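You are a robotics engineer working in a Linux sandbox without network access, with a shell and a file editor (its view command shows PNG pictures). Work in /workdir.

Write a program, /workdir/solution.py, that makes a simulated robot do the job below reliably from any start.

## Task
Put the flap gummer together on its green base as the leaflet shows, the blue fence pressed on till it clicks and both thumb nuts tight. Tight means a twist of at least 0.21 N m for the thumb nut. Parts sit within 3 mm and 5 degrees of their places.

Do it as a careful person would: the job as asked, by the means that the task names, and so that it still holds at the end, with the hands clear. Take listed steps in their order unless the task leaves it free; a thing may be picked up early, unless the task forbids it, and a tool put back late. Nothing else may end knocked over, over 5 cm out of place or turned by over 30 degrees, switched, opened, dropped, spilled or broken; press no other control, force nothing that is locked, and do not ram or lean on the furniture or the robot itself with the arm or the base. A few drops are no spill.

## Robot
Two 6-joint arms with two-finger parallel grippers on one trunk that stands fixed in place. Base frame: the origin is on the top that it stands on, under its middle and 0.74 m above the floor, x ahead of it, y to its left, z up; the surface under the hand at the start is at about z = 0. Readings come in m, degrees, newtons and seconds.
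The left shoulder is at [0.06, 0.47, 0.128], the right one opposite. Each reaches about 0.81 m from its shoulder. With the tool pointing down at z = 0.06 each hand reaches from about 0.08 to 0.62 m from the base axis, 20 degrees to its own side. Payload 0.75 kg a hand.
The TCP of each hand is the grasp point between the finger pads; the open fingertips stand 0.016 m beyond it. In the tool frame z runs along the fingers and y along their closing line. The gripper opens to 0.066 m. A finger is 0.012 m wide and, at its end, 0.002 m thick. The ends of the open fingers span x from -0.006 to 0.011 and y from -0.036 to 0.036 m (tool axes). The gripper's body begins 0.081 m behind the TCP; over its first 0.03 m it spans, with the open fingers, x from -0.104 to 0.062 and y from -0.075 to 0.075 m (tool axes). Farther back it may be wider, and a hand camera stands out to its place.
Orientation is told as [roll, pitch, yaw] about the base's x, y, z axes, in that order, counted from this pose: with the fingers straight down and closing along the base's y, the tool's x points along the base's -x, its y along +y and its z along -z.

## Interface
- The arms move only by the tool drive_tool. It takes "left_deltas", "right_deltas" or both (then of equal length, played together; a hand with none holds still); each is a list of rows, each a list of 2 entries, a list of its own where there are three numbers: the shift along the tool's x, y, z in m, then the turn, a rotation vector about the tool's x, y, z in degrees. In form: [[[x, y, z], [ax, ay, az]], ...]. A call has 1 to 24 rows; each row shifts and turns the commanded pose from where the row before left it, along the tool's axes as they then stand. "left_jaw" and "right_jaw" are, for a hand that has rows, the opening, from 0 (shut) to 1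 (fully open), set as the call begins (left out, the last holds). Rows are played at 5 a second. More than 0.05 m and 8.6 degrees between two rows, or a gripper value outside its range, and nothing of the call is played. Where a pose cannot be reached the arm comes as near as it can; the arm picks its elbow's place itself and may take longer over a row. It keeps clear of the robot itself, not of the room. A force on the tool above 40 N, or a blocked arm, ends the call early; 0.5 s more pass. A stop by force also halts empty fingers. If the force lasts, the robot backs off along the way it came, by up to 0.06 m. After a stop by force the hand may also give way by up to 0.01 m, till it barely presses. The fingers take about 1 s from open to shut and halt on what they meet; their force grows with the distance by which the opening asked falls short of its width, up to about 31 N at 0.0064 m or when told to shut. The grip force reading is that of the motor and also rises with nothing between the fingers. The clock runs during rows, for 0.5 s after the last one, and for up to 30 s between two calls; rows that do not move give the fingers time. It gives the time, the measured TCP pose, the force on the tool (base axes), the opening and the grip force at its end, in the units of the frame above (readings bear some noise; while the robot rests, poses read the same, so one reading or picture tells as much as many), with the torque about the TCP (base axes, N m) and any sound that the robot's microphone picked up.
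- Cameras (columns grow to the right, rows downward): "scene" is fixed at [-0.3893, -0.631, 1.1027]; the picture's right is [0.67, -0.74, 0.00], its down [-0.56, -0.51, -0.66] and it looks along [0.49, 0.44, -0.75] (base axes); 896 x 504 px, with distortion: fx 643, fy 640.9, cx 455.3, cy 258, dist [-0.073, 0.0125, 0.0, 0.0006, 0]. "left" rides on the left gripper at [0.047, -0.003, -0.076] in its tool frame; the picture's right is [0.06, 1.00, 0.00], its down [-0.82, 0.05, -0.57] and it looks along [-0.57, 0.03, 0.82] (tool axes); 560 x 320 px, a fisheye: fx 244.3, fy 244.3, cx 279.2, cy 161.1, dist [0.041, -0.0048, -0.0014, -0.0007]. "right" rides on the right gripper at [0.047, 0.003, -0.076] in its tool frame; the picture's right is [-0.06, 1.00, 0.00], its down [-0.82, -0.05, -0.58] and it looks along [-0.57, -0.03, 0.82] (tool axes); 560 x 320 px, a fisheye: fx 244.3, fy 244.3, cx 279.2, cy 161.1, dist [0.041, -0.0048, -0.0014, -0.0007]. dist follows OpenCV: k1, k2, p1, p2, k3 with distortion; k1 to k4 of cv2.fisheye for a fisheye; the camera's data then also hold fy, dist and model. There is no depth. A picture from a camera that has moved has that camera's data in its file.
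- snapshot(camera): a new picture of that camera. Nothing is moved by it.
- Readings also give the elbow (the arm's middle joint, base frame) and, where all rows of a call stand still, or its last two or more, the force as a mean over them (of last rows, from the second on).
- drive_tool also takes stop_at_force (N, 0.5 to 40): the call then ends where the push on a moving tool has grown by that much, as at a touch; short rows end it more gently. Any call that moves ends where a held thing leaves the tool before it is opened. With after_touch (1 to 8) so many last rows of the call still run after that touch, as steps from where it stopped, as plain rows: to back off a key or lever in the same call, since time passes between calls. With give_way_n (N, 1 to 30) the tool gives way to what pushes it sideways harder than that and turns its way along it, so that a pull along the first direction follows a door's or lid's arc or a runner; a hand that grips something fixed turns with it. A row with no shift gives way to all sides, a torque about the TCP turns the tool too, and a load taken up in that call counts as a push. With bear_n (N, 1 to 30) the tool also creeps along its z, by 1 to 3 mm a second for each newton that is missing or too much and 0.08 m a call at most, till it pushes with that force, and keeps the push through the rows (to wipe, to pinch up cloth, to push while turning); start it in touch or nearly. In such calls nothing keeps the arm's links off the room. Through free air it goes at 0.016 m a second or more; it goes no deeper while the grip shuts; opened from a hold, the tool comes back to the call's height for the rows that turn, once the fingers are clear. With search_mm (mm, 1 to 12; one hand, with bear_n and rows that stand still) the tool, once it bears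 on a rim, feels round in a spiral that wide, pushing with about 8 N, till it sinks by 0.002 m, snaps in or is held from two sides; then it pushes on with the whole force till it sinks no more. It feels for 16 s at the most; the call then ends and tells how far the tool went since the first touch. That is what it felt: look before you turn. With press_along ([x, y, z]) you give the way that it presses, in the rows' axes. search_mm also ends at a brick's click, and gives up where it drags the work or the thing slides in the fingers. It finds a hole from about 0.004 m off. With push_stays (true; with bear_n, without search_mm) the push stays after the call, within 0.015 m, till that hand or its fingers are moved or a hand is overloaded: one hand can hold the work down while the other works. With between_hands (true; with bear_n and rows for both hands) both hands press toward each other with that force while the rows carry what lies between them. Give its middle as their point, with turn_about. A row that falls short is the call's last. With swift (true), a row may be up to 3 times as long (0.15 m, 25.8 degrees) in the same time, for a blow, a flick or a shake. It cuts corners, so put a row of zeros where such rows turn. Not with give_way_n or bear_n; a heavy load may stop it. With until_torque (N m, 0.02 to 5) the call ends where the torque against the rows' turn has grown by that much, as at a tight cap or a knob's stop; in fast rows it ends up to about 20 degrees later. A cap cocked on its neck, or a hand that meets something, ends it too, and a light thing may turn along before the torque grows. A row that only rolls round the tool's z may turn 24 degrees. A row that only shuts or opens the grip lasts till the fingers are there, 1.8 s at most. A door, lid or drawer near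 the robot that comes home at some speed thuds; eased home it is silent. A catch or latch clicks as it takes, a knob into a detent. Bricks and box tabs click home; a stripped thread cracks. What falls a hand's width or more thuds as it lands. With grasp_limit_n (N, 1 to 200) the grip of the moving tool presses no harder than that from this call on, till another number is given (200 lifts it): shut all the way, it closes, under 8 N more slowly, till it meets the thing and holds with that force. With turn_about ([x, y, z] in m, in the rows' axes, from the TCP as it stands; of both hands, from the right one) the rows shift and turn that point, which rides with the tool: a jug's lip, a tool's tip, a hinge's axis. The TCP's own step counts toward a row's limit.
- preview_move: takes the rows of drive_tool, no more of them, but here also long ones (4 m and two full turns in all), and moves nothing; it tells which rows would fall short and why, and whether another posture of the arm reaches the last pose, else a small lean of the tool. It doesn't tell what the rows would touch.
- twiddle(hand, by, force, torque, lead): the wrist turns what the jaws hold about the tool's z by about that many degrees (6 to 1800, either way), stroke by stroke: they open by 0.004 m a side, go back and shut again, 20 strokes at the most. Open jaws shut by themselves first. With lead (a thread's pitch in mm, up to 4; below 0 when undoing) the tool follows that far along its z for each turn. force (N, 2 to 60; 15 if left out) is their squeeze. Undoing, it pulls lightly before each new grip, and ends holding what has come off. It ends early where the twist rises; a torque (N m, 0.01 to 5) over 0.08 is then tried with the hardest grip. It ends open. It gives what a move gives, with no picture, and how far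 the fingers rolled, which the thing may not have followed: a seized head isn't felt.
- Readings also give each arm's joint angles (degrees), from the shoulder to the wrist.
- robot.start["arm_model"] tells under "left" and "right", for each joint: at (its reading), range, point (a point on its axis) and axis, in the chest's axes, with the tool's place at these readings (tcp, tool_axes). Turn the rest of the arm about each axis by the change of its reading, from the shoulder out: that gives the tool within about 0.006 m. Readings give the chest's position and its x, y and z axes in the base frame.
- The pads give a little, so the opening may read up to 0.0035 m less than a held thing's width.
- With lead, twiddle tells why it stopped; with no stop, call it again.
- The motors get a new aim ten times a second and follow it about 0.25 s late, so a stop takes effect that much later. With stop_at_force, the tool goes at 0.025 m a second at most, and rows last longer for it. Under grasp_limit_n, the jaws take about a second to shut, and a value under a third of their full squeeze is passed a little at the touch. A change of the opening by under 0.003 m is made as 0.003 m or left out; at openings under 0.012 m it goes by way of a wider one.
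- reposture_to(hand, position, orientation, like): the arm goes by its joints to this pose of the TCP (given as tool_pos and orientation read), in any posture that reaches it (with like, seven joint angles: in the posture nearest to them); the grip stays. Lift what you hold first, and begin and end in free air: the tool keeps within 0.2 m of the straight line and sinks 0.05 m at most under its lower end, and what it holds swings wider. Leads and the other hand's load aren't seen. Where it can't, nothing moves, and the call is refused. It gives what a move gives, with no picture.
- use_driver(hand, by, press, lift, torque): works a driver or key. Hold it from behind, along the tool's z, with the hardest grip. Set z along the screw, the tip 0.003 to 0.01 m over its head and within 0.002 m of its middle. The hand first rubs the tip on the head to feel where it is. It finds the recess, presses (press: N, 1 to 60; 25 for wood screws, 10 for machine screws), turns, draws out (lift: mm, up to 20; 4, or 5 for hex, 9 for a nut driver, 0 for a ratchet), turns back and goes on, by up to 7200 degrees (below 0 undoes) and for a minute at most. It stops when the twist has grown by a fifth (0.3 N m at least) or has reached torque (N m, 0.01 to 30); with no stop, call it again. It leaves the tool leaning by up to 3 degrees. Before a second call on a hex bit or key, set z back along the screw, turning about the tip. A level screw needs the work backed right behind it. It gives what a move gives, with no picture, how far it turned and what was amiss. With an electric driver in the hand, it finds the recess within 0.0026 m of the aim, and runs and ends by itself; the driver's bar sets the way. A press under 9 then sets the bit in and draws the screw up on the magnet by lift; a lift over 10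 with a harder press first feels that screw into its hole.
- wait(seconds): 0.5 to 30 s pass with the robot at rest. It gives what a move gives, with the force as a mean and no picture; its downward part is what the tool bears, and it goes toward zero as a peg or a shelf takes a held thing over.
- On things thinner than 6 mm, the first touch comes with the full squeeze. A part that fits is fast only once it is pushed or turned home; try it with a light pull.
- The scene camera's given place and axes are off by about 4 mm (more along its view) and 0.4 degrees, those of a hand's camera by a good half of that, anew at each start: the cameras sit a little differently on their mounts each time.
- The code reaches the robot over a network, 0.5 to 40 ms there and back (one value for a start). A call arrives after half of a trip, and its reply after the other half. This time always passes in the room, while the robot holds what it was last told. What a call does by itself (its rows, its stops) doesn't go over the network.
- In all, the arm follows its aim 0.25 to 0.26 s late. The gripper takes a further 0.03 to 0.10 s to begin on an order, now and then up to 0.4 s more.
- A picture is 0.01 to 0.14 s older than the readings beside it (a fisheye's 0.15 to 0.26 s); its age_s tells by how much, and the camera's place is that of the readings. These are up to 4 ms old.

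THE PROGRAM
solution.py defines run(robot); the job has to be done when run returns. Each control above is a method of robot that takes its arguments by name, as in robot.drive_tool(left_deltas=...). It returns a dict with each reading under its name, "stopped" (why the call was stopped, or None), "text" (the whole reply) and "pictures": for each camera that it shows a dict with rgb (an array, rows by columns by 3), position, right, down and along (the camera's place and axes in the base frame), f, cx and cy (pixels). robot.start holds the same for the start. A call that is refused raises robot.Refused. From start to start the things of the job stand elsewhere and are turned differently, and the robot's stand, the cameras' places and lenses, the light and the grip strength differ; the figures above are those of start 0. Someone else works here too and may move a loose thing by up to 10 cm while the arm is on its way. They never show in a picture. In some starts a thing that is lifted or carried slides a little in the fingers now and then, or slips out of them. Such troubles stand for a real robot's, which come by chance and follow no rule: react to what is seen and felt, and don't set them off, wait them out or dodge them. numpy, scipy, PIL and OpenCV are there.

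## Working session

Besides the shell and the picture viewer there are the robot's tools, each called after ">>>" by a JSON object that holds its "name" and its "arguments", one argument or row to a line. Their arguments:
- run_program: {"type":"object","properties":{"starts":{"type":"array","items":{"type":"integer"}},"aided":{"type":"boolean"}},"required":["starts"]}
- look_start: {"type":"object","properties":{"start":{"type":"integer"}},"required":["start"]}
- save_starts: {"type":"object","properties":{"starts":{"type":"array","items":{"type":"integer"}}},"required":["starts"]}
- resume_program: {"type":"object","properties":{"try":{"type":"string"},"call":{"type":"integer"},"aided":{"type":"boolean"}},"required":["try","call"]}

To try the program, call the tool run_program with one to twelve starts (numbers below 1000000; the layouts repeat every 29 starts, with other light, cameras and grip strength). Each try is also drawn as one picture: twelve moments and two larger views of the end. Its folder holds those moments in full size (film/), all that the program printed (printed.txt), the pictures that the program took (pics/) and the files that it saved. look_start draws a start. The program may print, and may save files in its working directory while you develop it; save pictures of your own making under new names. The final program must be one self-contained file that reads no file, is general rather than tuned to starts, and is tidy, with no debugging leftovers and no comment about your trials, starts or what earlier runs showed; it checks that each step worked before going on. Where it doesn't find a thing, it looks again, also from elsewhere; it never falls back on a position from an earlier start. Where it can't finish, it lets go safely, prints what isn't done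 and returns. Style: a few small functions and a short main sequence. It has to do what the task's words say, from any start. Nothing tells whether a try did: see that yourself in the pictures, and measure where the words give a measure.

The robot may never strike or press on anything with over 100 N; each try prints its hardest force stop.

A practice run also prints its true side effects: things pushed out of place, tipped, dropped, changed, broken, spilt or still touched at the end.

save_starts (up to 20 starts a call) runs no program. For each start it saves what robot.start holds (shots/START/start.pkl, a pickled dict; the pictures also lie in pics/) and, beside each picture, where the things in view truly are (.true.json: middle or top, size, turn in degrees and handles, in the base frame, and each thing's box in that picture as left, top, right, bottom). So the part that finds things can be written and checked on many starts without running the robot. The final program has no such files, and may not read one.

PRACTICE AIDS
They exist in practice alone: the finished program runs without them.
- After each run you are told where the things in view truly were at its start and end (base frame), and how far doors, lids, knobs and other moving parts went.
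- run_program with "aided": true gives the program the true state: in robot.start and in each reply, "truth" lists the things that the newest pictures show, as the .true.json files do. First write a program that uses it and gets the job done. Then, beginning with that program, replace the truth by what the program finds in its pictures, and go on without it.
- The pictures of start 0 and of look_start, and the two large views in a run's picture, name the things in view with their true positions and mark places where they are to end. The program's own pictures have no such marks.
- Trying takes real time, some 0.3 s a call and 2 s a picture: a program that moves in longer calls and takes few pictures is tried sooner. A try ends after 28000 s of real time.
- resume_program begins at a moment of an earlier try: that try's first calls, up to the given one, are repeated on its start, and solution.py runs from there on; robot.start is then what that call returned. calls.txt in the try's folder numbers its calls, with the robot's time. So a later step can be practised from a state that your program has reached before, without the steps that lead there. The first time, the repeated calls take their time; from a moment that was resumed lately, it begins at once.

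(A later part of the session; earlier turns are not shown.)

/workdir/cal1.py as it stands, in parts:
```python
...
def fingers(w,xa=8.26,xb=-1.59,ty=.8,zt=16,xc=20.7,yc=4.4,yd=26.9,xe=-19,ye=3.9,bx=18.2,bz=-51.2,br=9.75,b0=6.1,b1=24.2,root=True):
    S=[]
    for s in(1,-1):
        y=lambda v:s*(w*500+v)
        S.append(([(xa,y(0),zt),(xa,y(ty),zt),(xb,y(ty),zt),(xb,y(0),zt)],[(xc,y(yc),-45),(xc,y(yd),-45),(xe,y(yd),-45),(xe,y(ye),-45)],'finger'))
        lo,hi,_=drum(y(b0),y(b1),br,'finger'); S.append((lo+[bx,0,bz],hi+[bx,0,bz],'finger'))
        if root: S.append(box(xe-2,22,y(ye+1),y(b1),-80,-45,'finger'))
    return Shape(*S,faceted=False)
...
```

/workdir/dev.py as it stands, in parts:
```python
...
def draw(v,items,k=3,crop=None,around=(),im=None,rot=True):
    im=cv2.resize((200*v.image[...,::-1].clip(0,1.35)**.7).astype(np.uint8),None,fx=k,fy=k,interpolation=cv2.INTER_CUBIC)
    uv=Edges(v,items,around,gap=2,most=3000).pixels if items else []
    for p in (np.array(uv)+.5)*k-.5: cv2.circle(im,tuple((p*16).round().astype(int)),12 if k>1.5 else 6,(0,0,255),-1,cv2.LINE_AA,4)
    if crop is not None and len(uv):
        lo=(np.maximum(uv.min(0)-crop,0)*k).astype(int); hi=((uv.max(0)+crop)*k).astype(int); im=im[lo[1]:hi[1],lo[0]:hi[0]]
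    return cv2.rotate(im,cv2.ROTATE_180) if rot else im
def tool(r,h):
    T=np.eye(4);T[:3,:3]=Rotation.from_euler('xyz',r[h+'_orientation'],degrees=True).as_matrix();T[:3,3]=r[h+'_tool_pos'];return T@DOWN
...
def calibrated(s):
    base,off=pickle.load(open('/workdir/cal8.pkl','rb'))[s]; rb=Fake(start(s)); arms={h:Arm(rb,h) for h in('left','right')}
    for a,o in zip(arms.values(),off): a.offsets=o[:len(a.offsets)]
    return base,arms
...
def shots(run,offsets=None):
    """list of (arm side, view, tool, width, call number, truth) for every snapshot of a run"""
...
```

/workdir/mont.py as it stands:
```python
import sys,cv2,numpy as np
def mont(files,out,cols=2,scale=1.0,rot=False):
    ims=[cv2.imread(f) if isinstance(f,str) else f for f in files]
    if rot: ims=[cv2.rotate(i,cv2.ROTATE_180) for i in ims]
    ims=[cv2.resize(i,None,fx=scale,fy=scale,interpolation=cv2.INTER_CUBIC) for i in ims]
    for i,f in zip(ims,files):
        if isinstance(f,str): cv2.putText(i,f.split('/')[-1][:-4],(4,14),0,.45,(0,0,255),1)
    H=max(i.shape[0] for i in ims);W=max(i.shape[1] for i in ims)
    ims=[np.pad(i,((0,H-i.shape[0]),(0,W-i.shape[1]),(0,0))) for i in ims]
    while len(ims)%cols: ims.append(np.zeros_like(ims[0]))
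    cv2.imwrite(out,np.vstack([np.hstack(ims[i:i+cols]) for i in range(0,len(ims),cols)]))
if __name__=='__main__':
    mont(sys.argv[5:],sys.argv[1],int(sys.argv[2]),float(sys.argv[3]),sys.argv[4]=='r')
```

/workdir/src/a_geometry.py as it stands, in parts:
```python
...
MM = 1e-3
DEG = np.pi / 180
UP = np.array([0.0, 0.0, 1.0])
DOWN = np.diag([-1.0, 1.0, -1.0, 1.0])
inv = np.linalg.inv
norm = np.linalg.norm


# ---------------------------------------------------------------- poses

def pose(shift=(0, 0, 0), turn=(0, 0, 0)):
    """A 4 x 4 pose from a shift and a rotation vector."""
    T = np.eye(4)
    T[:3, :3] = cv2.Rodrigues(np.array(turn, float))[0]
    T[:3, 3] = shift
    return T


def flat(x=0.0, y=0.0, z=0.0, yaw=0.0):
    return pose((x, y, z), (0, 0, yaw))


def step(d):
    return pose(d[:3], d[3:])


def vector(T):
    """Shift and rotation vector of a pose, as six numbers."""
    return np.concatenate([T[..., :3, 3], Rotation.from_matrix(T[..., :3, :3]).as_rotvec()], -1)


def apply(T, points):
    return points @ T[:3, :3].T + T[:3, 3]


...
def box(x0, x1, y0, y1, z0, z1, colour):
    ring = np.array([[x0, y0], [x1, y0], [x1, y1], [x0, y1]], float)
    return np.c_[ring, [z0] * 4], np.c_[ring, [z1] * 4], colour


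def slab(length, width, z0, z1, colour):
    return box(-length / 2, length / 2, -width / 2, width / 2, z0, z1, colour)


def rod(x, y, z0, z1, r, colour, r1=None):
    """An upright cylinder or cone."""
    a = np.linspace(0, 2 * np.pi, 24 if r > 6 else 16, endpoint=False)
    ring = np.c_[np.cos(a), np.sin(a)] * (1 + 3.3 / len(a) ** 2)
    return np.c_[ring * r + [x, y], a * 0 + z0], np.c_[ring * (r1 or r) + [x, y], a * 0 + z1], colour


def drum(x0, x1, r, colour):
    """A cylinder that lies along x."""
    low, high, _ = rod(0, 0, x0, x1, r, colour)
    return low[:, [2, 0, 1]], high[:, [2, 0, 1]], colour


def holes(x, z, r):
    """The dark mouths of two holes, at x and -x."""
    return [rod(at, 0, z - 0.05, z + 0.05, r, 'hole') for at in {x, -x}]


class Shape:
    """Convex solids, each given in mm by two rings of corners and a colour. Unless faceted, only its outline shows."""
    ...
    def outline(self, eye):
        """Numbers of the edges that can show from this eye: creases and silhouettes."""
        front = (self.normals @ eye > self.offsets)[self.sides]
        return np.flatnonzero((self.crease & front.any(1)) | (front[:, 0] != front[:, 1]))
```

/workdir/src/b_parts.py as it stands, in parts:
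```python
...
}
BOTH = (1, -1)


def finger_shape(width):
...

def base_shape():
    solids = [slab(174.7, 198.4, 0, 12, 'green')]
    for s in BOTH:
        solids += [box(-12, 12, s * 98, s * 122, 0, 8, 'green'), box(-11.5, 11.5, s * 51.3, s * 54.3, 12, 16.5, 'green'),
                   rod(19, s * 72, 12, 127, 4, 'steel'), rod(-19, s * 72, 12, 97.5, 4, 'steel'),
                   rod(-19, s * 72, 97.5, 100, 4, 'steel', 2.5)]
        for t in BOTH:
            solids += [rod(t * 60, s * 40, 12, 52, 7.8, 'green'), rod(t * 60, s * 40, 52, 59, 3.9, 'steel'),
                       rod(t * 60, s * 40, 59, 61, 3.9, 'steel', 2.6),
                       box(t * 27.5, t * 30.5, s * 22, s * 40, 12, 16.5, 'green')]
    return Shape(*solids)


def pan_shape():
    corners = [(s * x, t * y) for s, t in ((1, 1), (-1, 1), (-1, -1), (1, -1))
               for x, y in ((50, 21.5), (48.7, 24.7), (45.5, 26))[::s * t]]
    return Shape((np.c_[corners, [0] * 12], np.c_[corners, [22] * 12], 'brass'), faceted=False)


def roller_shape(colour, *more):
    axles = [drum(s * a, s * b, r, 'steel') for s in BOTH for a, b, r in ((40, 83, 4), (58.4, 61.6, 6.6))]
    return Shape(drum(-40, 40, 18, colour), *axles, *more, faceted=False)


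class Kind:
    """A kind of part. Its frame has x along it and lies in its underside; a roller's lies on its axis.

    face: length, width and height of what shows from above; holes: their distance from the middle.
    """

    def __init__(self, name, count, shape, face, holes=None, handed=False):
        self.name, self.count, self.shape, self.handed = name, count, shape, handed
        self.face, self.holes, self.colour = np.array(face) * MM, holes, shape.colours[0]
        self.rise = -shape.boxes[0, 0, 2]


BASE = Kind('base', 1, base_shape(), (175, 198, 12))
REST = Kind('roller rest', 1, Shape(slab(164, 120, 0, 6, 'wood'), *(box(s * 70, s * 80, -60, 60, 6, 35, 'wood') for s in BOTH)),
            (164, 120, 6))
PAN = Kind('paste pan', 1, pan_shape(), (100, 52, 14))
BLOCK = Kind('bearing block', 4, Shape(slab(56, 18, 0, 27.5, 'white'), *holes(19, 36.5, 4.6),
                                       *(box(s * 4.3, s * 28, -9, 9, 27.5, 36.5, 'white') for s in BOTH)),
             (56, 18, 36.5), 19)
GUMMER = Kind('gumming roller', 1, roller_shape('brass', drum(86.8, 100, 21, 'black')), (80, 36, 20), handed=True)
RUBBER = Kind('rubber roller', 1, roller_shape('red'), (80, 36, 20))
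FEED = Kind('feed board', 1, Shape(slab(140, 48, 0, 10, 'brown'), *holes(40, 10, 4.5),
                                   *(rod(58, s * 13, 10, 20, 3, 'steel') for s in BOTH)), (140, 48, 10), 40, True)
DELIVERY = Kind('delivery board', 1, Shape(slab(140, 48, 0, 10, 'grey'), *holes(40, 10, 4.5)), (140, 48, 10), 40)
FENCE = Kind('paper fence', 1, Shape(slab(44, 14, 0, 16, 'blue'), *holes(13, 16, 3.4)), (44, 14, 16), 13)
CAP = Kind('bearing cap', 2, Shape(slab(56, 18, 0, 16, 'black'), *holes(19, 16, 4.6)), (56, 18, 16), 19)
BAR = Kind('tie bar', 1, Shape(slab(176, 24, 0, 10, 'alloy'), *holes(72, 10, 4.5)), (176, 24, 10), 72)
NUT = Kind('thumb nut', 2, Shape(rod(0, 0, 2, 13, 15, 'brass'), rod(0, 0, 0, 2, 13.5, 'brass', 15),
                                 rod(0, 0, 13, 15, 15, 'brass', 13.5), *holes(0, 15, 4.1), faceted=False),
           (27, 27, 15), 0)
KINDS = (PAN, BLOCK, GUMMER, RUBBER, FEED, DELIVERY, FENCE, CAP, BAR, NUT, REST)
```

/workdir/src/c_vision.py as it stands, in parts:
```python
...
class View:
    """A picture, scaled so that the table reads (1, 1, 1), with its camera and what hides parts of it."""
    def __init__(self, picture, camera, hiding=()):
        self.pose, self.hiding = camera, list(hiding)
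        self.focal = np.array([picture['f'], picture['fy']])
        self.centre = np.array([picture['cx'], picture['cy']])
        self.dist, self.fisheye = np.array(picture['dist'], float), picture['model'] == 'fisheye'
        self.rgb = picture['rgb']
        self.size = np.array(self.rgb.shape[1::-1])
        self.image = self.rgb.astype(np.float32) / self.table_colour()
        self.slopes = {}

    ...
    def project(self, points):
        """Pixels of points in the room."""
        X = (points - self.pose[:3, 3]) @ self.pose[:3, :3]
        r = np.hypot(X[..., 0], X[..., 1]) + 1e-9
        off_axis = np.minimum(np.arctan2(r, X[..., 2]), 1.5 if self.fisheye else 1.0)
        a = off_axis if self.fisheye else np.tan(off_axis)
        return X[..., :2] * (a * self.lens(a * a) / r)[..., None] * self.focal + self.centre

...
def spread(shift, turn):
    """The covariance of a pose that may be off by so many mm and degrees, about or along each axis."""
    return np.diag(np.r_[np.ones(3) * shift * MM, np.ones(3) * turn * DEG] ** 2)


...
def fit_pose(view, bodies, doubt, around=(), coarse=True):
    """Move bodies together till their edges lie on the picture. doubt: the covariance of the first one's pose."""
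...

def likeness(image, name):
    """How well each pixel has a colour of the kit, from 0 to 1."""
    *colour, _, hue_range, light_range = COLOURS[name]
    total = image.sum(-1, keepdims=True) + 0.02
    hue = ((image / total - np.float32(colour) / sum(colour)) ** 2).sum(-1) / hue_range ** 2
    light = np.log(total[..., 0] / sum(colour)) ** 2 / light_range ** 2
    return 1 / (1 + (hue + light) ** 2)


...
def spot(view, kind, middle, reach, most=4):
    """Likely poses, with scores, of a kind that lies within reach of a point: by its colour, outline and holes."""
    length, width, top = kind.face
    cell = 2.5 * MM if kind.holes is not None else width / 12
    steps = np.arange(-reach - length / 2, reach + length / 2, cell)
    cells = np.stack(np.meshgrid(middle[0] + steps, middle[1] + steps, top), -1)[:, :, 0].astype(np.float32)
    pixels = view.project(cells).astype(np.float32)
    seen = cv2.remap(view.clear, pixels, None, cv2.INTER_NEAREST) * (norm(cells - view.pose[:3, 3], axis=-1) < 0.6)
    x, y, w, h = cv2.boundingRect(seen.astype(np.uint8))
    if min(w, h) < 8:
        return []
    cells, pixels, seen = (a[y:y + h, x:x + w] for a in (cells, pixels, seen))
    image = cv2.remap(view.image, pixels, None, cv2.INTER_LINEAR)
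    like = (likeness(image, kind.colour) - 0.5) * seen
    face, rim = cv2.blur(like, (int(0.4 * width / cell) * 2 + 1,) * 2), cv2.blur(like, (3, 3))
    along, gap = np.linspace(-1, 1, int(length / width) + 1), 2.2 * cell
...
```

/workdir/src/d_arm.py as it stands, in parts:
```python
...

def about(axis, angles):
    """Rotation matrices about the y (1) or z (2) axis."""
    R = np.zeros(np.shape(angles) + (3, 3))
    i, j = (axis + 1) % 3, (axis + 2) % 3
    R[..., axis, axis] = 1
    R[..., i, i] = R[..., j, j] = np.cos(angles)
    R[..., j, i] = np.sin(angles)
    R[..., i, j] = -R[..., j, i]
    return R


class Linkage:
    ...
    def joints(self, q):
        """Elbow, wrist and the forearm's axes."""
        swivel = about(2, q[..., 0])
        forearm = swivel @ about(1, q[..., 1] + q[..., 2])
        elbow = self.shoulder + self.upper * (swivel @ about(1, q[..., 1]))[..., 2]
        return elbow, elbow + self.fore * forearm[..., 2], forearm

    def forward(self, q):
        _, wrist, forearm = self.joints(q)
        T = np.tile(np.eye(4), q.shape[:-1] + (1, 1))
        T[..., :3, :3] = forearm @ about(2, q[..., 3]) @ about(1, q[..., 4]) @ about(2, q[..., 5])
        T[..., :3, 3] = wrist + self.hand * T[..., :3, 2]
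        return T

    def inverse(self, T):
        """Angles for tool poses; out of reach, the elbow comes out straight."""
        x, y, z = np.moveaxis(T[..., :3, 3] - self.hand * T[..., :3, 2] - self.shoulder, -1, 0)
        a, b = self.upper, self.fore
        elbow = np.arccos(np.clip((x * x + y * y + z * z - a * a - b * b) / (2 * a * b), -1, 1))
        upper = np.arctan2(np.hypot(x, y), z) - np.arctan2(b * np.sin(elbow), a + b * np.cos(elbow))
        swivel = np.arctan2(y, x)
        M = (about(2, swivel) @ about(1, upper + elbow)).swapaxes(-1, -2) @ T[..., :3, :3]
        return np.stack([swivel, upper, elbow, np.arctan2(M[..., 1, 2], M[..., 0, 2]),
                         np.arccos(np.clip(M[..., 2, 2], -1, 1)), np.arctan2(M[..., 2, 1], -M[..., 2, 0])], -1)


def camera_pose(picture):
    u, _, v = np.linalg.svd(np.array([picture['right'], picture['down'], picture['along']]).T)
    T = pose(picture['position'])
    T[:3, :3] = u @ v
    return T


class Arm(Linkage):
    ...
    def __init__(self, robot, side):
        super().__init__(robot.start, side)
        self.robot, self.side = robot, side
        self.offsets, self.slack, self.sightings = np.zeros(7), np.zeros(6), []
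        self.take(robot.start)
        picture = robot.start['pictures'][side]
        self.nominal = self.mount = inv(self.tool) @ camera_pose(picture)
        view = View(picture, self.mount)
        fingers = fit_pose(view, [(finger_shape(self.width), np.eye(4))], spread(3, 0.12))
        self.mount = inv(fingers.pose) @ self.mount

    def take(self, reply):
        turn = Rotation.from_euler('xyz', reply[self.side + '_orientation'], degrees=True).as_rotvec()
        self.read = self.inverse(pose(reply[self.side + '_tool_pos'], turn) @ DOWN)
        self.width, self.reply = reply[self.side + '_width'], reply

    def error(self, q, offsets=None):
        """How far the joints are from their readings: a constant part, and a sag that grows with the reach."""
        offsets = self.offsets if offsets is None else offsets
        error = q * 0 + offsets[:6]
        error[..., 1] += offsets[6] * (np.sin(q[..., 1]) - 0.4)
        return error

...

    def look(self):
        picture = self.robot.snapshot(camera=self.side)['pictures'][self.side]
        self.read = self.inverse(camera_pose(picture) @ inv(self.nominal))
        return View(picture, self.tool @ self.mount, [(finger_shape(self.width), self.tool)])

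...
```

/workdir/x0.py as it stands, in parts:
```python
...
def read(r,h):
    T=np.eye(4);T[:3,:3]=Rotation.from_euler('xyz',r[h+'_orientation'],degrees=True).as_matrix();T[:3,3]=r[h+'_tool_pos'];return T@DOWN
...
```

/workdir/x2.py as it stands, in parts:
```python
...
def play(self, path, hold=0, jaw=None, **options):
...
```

View /workdir/v/a.png

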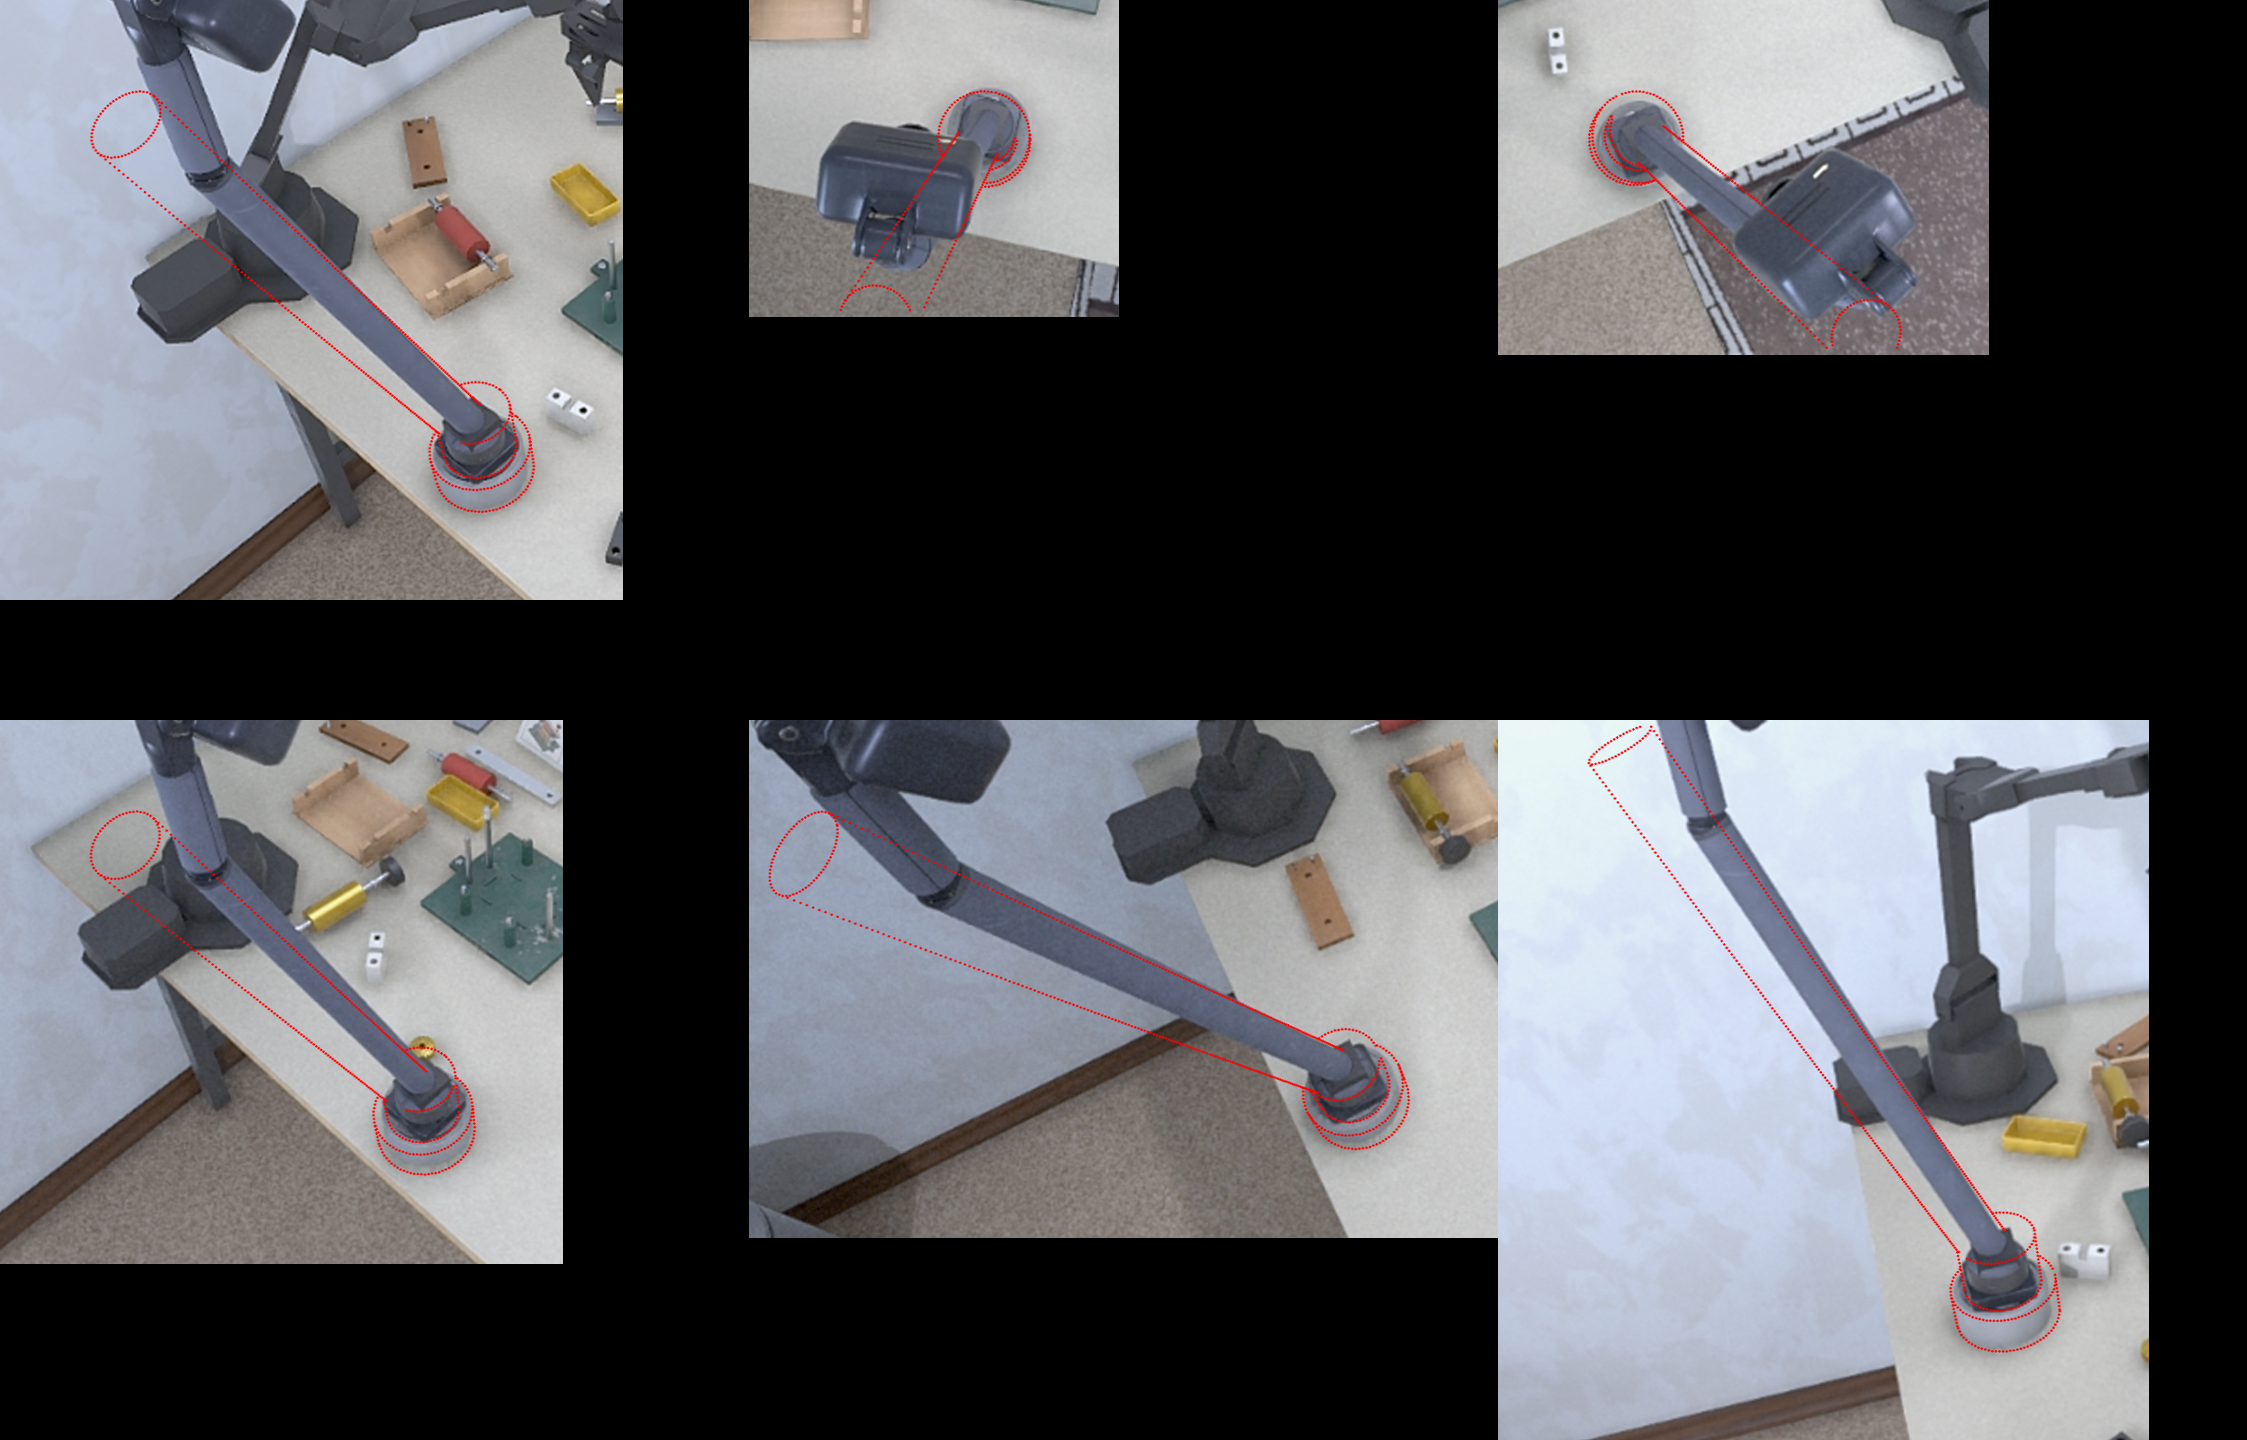

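```bash
cd /workdir && cat > t.py <<'EOF'
from dev import *
base,arms=calibrated(0)
V=shots('009_start0',[a.offsets for a in arms.values()])
Gr=flat(.014, 0, .0365 + .016 - .010) @ DOWN
def cheek(s,a,b,z):
    lo,hi,_=box(s*a,s*28,-9,9,z,36.5,'white'); hi[[0,3],0]=s*b; return lo,hi,'white'
S=Shape(slab(56,18,0,27.5,'white'),*holes(19,36.5,4.6),*(box(s*4.3,s*28,-9,9,27.5,33.5,'white') for s in BOTH),*(cheek(s,4.3,6.5,33.5) for s in BOTH))
ims=[]
for k in (2,3,8,13):
    v=V[k]; T=v.tool@inv(Gr) if k in(3,8) else flat(.33,-.198,0,156*DEG-np.pi) if k==2 else flat(.189,-.213,0,14*DEG)
    f=fit_pose(v,[(S,T)],spread(2,1)); print(k,f.share,f.count,vector(inv(T)@f.pose))
    ims.append(draw(v,[(S,f.pose)],k=6,crop=12))
    c=v.project(apply(f.pose,np.array([0,0,.033]))).astype(int); ims[-1]=cv2.rotate(draw(v,[(S,f.pose)],k=8,rot=False)[(c[1]-45)*8:(c[1]+45)*8,(c[0]-35)*8:(c[0]+35)*8],cv2.ROTATE_180)
mont(ims,'v/a.png',cols=4,scale=.8)
EOF
python3 t.py
```

```text
2 0.6548655886928865 248 [-0.001 -0.003 -0.     0.012 -0.004 -0.002]
3 0.552637584917993 220 [-0.    -0.     0.002 -0.002  0.004  0.004]
8 0.4045178279242193 178 [-0.002  0.     0.001  0.003 -0.027  0.002]
13 0.6873040028239696 227 [ 0.001 -0.001  0.     0.004  0.006 -0.002]
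```

View /workdir/v/a.png

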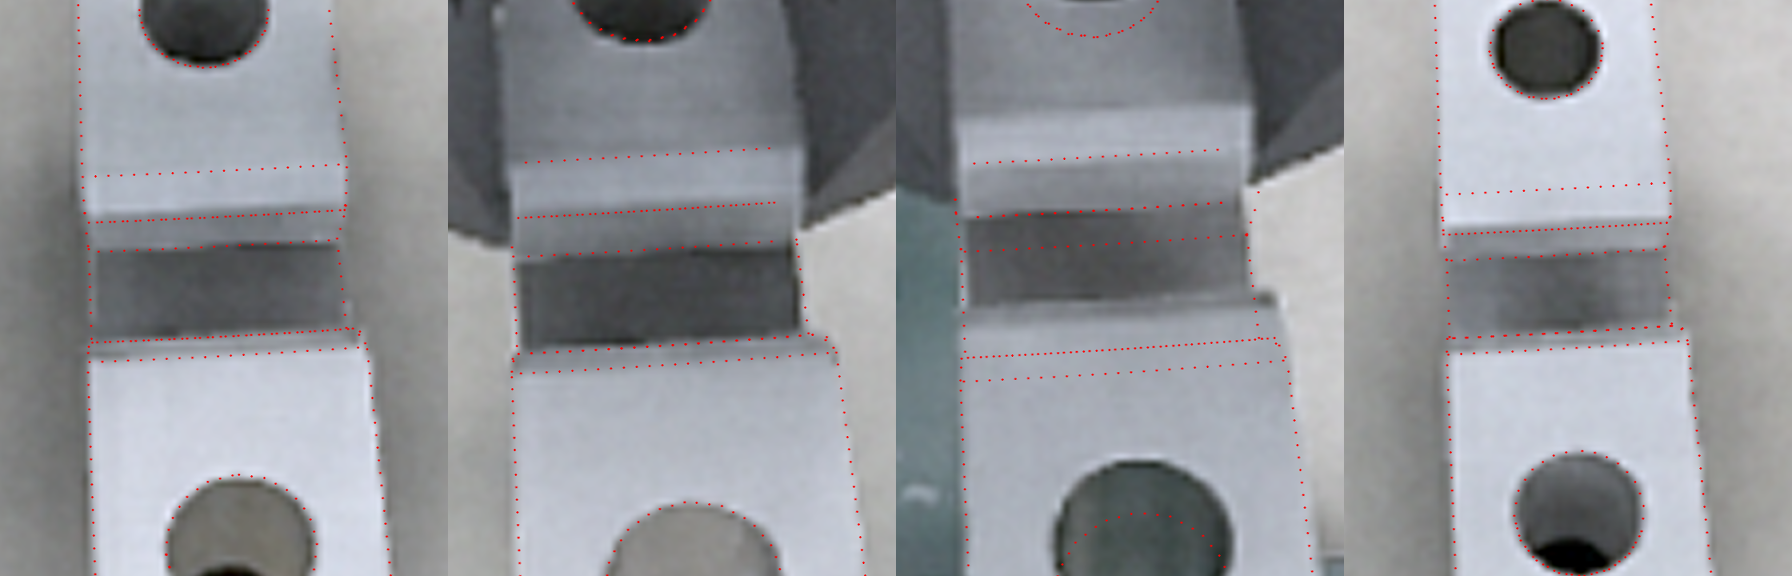

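```bash
cd /workdir && cp -r src src_old1 && python3 - <<'EOF'
import re
p='src/a_geometry.py'; s=open(p).read()
s=s.replace('''norm = np.linalg.norm

''','''norm = np.linalg.norm


class Trouble(Exception):
    """Something did not go as it should."""

''',1)
s=s.replace('''def step(d):''','''def tilted(roll=0.0, lean=0.0):
    return pose(turn=(roll * DEG, lean * DEG, 0))


def raised(T, height):
    return flat(z=height) @ T


def step(d):''')
s=s.replace('''        return np.flatnonzero((self.crease & front.any(1)) | (front[:, 0] != front[:, 1]))
''','''        return np.flatnonzero((self.crease & front.any(1)) | (front[:, 0] != front[:, 1]))

    @cached_property
    def dots(self):
        """Points that fill the shape's boxes."""
        grids = [np.meshgrid(*(np.linspace(a, b, int((b - a) / 0.02) + 2) for a, b in zip(*ends))) for ends in self.boxes]
        return np.vstack([np.stack(grid, -1).reshape(-1, 3) for grid in grids])


class Thing:
    """A shape at a place, to be given a berth of pad."""

    def __init__(self, shape, T, pad=0.0):
        self.shape, self.pose, self.pad = shape, T, pad


def clearance(balls, radii, things, most=0.04):
    """The least gap between each set of balls and some things."""
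    points, radii = balls.reshape(-1, 3).astype(np.float32), np.broadcast_to(radii, balls.shape[:-1]).ravel()
    gap = np.full(len(points), most)
    for thing in things:
        shape, local = thing.shape, apply(inv(thing.pose).astype(np.float32), points)
        x, y, z = np.maximum(np.float32(shape.low) - local, local - np.float32(shape.high)).T
        near = np.flatnonzero(np.maximum(np.maximum(x, y), z) < radii + thing.pad + gap)
        out = np.maximum(shape.boxes[:, 0] - local[near, None], local[near, None] - shape.boxes[:, 1])
        distance = (norm(np.maximum(out, 0), axis=-1) + np.minimum(out.max(-1), 0)).min(1)
        gap[near] = np.minimum(gap[near], distance - radii[near] - thing.pad)
    return gap.reshape(balls.shape[:-1]).min(-1)
''')
open(p,'w').write(s.rstrip('\n')+'\n')

p='src/b_parts.py'; s=open(p).read()
s=s.replace('''rod(19, s * 72, 12, 127, 4, 'steel'), rod(-19, s * 72, 12, 97.5, 4, 'steel'),
                   rod(-19, s * 72, 97.5, 100, 4, 'steel', 2.5)]
        for t in BOTH:''','''*pin(19, s * 72, 12, 127), *pin(-19, s * 72, 12, 100)]
        for t in BOTH:''')
s=s.replace('''rod(t * 60, s * 40, 52, 59, 3.9, 'steel'),
                       rod(t * 60, s * 40, 59, 61, 3.9, 'steel', 2.6),''','''*pin(t * 60, s * 40, 52, 61),''')
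s=s.replace('''def base_shape():''','''def pin(x, y, z0, z1):
    return rod(x, y, z0, z1 - 2, 4, 'steel'), rod(x, y, z1 - 2, z1, 4, 'steel', 2.5)


def base_shape():''')
s=s.replace('''def roller_shape(''','''def block_shape():
    cheeks = [box(s * 4.3, s * 28, -9, 9, 27.5, 36.5, 'white') for s in BOTH]
    for _, top, _ in cheeks:
        top[[0, 3], 0] *= 1.55
    return Shape(slab(56, 18, 0, 27.5, 'white'), *cheeks, *holes(19, 36.5, 4.6))


def roller_shape(''')
i=s.index('class Kind:')
s=s[:i]+'''class Kind:
    """A kind of part. Its frame has x along it and lies in its underside; a roller's lies on its axis.

    face: length, width and height of what shows from above. holes: their distance from the middle.
    grip: how high the fingertips go, then where along it they may, the best place first. turns: its symmetry.
    """

    def __init__(self, name, count, shape, face, grip=(0, 0), holes=None, turns=2):
        self.name, self.count, self.shape, self.holes = name, count, shape, holes
        self.face, self.colour, self.rise = np.array(face) * MM, shape.colours[0], -shape.boxes[0, 0, 2]
        self.width, self.rolls = 2 * shape.boxes[0, 1, 1], self.rise > 0
        self.opening = min(self.width + 20 * MM, 66 * MM)
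        self.turns = np.array([flat(yaw=2 * np.pi * k / turns) for k in range(turns)])
        grips = [(x, lean, yaw) for x in grip[1:] for lean in range(-30, 31, 10) for yaw in (0, np.pi)]
        self.grips = np.array([flat(x * MM, 0, grip[0] * MM) @ tilted(lean=lean) @ flat(yaw=yaw) @ DOWN @ pose(-FINGERTIP)
                               for x, lean, yaw in grips])
        self.merit = np.array([-((x - grip[1]) / 15) ** 2 - (lean / 12) ** 2 for x, lean, _ in grips])


BASE = Kind('base', 1, base_shape(), (175, 198, 12))
REST = Kind('roller rest', 1, Shape(slab(164, 120, 0, 6, 'wood'), *(box(s * 70, s * 80, -60, 60, 6, 35, 'wood') for s in BOTH)),
            (164, 120, 6))
PAN = Kind('paste pan', 1, pan_shape(), (100, 52, 14), (12, 0, -15, 15))
BLOCK = Kind('bearing block', 4, block_shape(), (56, 18, 36.5), (25, 16, 11), 19)
GUMMER = Kind('gumming roller', 1, roller_shape('brass', drum(86.8, 100, 21, 'black')), (80, 36, 20), (-6, 5, -8, 18), turns=1)
RUBBER = Kind('rubber roller', 1, roller_shape('red'), (80, 36, 20), (-7, 0, -15, 15))
FEED = Kind('feed board', 1, Shape(slab(140, 48, 0, 10, 'brown'), *holes(40, 10, 4.5),
                                   *(rod(58, s * 13, 10, 20, 3, 'steel') for s in BOTH)),
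            (140, 48, 10), (2, 0, -15, 15, -30, 30), 40, turns=1)
DELIVERY = Kind('delivery board', 1, Shape(slab(140, 48, 0, 10, 'grey'), *holes(40, 10, 4.5)),
                (140, 48, 10), (2, 0, -15, 15, -30, 30), 40)
FENCE = Kind('paper fence', 1, Shape(slab(44, 14, 0, 16, 'blue'), *holes(13, 16, 3.4)), (44, 14, 16), (4, 0), 13)
CAP = Kind('bearing cap', 2, Shape(slab(56, 18, 0, 16, 'black'), *holes(19, 16, 4.6)), (56, 18, 16), (3.5, 14, 7), 19)
BAR = Kind('tie bar', 1, Shape(slab(176, 24, 0, 10, 'alloy'), *holes(72, 10, 4.5)),
           (176, 24, 10), (2, 0, -15, 15, -30, 30), 72)
NUT = Kind('thumb nut', 2, Shape(rod(0, 0, 2, 13, 15, 'brass'), rod(0, 0, 0, 2, 13.5, 'brass', 15),
                                 rod(0, 0, 13, 15, 15, 'brass', 13.5), *holes(0, 15, 4.1), faceted=False),
           (27, 27, 15), (3.5, 0), 0, turns=12)
KINDS = (GUMMER, RUBBER, PAN, FEED, DELIVERY, BAR, BLOCK, CAP, FENCE, NUT, REST)


class Seat:
    """A part's place on the base. entry: how far above it the part first meets what guides it."""

    def __init__(self, kind, x, y, z, yaw, entry):
        self.kind, self.pose, self.entry = kind, flat(x * MM, y * MM, z * MM, yaw * DEG), entry * MM
        self.hover = max(self.entry + 0.025, (0.145 if kind.rolls else 0.09) - z * MM)


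LEAFLET = (
    Seat(PAN, 0, 0, 12, 90, 5),
    *(Seat(BLOCK, 0, s * 72, 12, 0, 115) for s in BOTH),
    Seat(GUMMER, 0, 0, 43.5, -90, 12),
    Seat(FEED, -60, 0, 52, 90, 9),
    Seat(DELIVERY, 60, 0, 52, 90, 9),
    Seat(FENCE, -60, 58, 62, 0, 10),
    *(Seat(BLOCK, 0, s * 72, 48.5, 0, 78.5) for s in BOTH),
    Seat(RUBBER, 0, 0, 80, 90, 12),
    *(Seat(CAP, 0, s * 72, 85, 0, 42) for s in BOTH),
    Seat(BAR, 19, 0, 101, 90, 26),
    *(Seat(NUT, 19, s * 72, 111, 0, 16) for s in BOTH),
)
'''
s=s.replace("BOTH = (1, -1)\n","BOTH = (1, -1)\nFINGERTIP = np.array([3, 0, 16]) * MM\n")
open(p,'w').write(s)

p='src/d_arm.py'; s=open(p).read()
s=s.replace('''def about(axis, angles):''','''LIMITS = np.array([[-150, -40, 20, -80, 15, -168], [150, 79, 160, 80, 123, 168]]) * DEG
SLACK = np.array([0.3, 0.6, 0.5, 0.25, 0.25, 0.25]) * DEG
DROOP = np.array([0.0, -0.3, 0.1, 0.0, 0.0, 0.0]) * DEG


def hand_balls(width):
    """Balls that fill the hand, with some room to spare round its body: rows of x, y, z and radius."""
    balls = [(0, y, -84, 27) for y in range(-60, 61, 20)] + [(0, 0, z, 43) for z in (-150, -185, -220)]
    balls += [(52, 0, -81, 18), (38, 0, -97, 25), (-3, 0, -112, 45), (-70, 0, -112, 38), (-92, 0, -112, 38)]
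    for z in (14.5, 11, 6, 0, -8, -18, -30, -43, -58):
        t = min((16 - z) / 61, 1.1)
        r = max(0.4 + 11 * t, 1.2)
        balls += [(x, s * (width / 2 / MM + 4 * t + r), z, r)
                  for x in np.linspace(r - 4 - 16 * t, 10 + 16 * t - r, 3) for s in BOTH]
    return np.array(balls) * MM


def about(axis, angles):''')
s=s.replace('''def camera_pose(picture):''','''    def allows(self, q):
        return ((q > LIMITS[0]) & (q < LIMITS[1])).all(-1)

    def clearance(self, q, width, things, load=np.zeros((0, 3))):
        """The least gap to some things in each posture, for the arm and the points of a load in its hand."""
        tool, (elbow, wrist, _) = self.forward(q), self.joints(q)
        hand = np.vstack([hand_balls(width), np.c_[load, np.zeros(len(load))]])
        corner = self.shoulder + 0.3 * about(2, q[:, 0]) @ UP * 0 + (about(2, q[:, 0]) @ about(1, q[:, 1] - 0.2))[..., 2] * 0.3
        links = [corner, *(elbow + (wrist - elbow) * t for t in np.linspace(0, 0.85, 6))]
        balls = np.concatenate([hand[:, :3] @ tool[:, :3, :3].swapaxes(1, 2) + tool[:, None, :3, 3], np.stack(links, 1)], 1)
        return clearance(balls, np.r_[hand[:, 3], [0.045] * len(links)], things)


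def camera_pose(picture):'''.replace("self.shoulder + 0.3 * about(2, q[:, 0]) @ UP * 0 + ","self.shoulder + "))
s=s.replace("""-M[..., 2, 0])], -1)


    def allows""","""-M[..., 2, 0])], -1)

    def allows""")
s=s.replace('''        self.offsets, self.slack, self.sightings = np.zeros(7), np.zeros(6), []
        self.take(robot.start)
''','''        self.offsets, self.sightings, self.postures = np.zeros(7), [], []
        self.take(robot.start)
        self.command, self.adrift, self.part, self.held = self.read, False, None, None
''')
s=s.replace('''        self.mount = inv(fingers.pose) @ self.mount
''','''        self.mount = inv(fingers.pose) @ self.mount
        self.window = View(picture, self.mount, [(finger_shape(self.width), np.eye(4))])
''')
s=s.replace('''    def look(self):
''','''    def play(self, path=(), hold=0, jaw=None, **options):
        """Lead the motors through these angles, a row each, then stand for some rows."""
        poses = self.forward(np.array([self.command, *path]))
        steps = [vector(inv(a) @ b) for a, b in zip(poses, poses[1:])] + [np.zeros(6)] * hold
        rows = [[d[:3].tolist(), (d[3:] / DEG).tolist()] for d in steps]
        if jaw is not None:
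            options[self.side + '_jaw'] = float(min(jaw / 0.066, 1))
        for first in range(0, len(rows), 24):
            self.take(self.robot.drive_tool(**{self.side + '_deltas': rows[first:first + 24]}, **options))
            if self.reply['stopped']:
                self.lose_command()
                raise Trouble(f'the {self.side} arm stopped: {self.reply["stopped"]}')
        self.command = path[-1] if len(path) else self.command

    def lose_command(self):
        """After a call that moved the aim by itself: guess it from the readings, as after a move down."""
        down = self.inverse(raised(self.tool, -2 * MM)) - self.q
        self.command, self.adrift = self.read + DROOP + SLACK * np.clip(down / (0.05 * DEG), -1, 1), True

    def swing(self, postures, **options):
        """Go briskly by the joints through some postures."""
        if self.adrift:
            turn = Rotation.from_matrix((self.forward(self.command) @ DOWN)[:3, :3]).as_euler('xyz', degrees=True)
            self.take(self.robot.reposture_to(hand=self.side, position=self.forward(self.command)[:3, 3].tolist(),
                                              orientation=turn.tolist(), like=self.reply[self.side + '_joint angles']))
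            self.adrift = False
        path = [self.command]
        for q in postures:
            goal = q - self.error(q)
            goal = goal + DROOP + 0.7 * SLACK * np.clip((goal - path[-1]) / DEG, -1, 1)
            line = self.forward(np.linspace(path[-1], goal, 21))
            d = vector(inv(line[:-1]) @ line[1:]) * 20
            rows = max(norm(d[:, :3], axis=1).max() / 0.042, norm(d[:, 3:], axis=1).max() / (8.2 * DEG))
            path += list(np.linspace(path[-1], goal, int(rows) + 2)[1:])
        self.play(path[1:], **options)

    def glide(self, T, pace=8 * MM, **options):
        """Go gently and straight to a pose, leading each joint by what its friction holds back."""
        d = vector(inv(self.tool) @ T)
        count = int(max(norm(d[:3]), norm(d[3:]) * 0.15) / pace) + 1
        q = self.inverse(np.array([self.tool @ step(d * k) for k in np.linspace(0, 1, count + 1)]))
        if q[:, 2].min() < 13 * DEG or abs(np.diff(q, axis=0)).max() > 1:
            raise Trouble(f'the {self.side} arm does not reach')
        way, lag = np.sign(q[-1] - q[0]), self.command - self.read - DROOP
        lead = np.where(abs(q[-1] - q[0]) > 0.08 * DEG, way * np.clip(way * lag, 0.7 * SLACK, 2 * SLACK), lag)
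        self.play(q[1:] - self.error(q[1:]) + DROOP + lead, **options)

    def bear(self, force, rows, **options):
        """Press straight down, going as far as that takes it."""
        rows = {self.side + '_deltas': [[[0, 0, 0], [0, 0, 0]]] * rows}
        self.take(self.robot.drive_tool(**rows, bear_n=force, press_along=(-self.tool[2, :3]).tolist(), **options))
        self.lose_command()

    def look(self):
''')
open(p,'w').write(s)

p='src/c_vision.py'; s=open(p).read()
s=s.replace("(norm(cells - view.pose[:3, 3], axis=-1) < 0.6)","(norm(cells - view.pose[:3, 3], axis=-1) < view.range)")
s=s.replace("        self.rgb = picture['rgb']\n","        self.rgb, self.range = picture['rgb'], 0.6 if self.fisheye else 3.0\n")
s=s.replace("\n\n\n\ndef likeness","\n\n\ndef likeness")
open(p,'w').write(s)
EOF
python3 -c "
from dev import *
print(len(BAR.grips), BAR.shape.dots.shape, GUMMER.shape.dots.shape, NUT.width, NUT.rise, PAN.width, GUMMER.width)"
```

```text
70 (60, 3) (134, 3) 0.030171874999999997 -0.002 0.052000000000000005 0.036206249999999995
```

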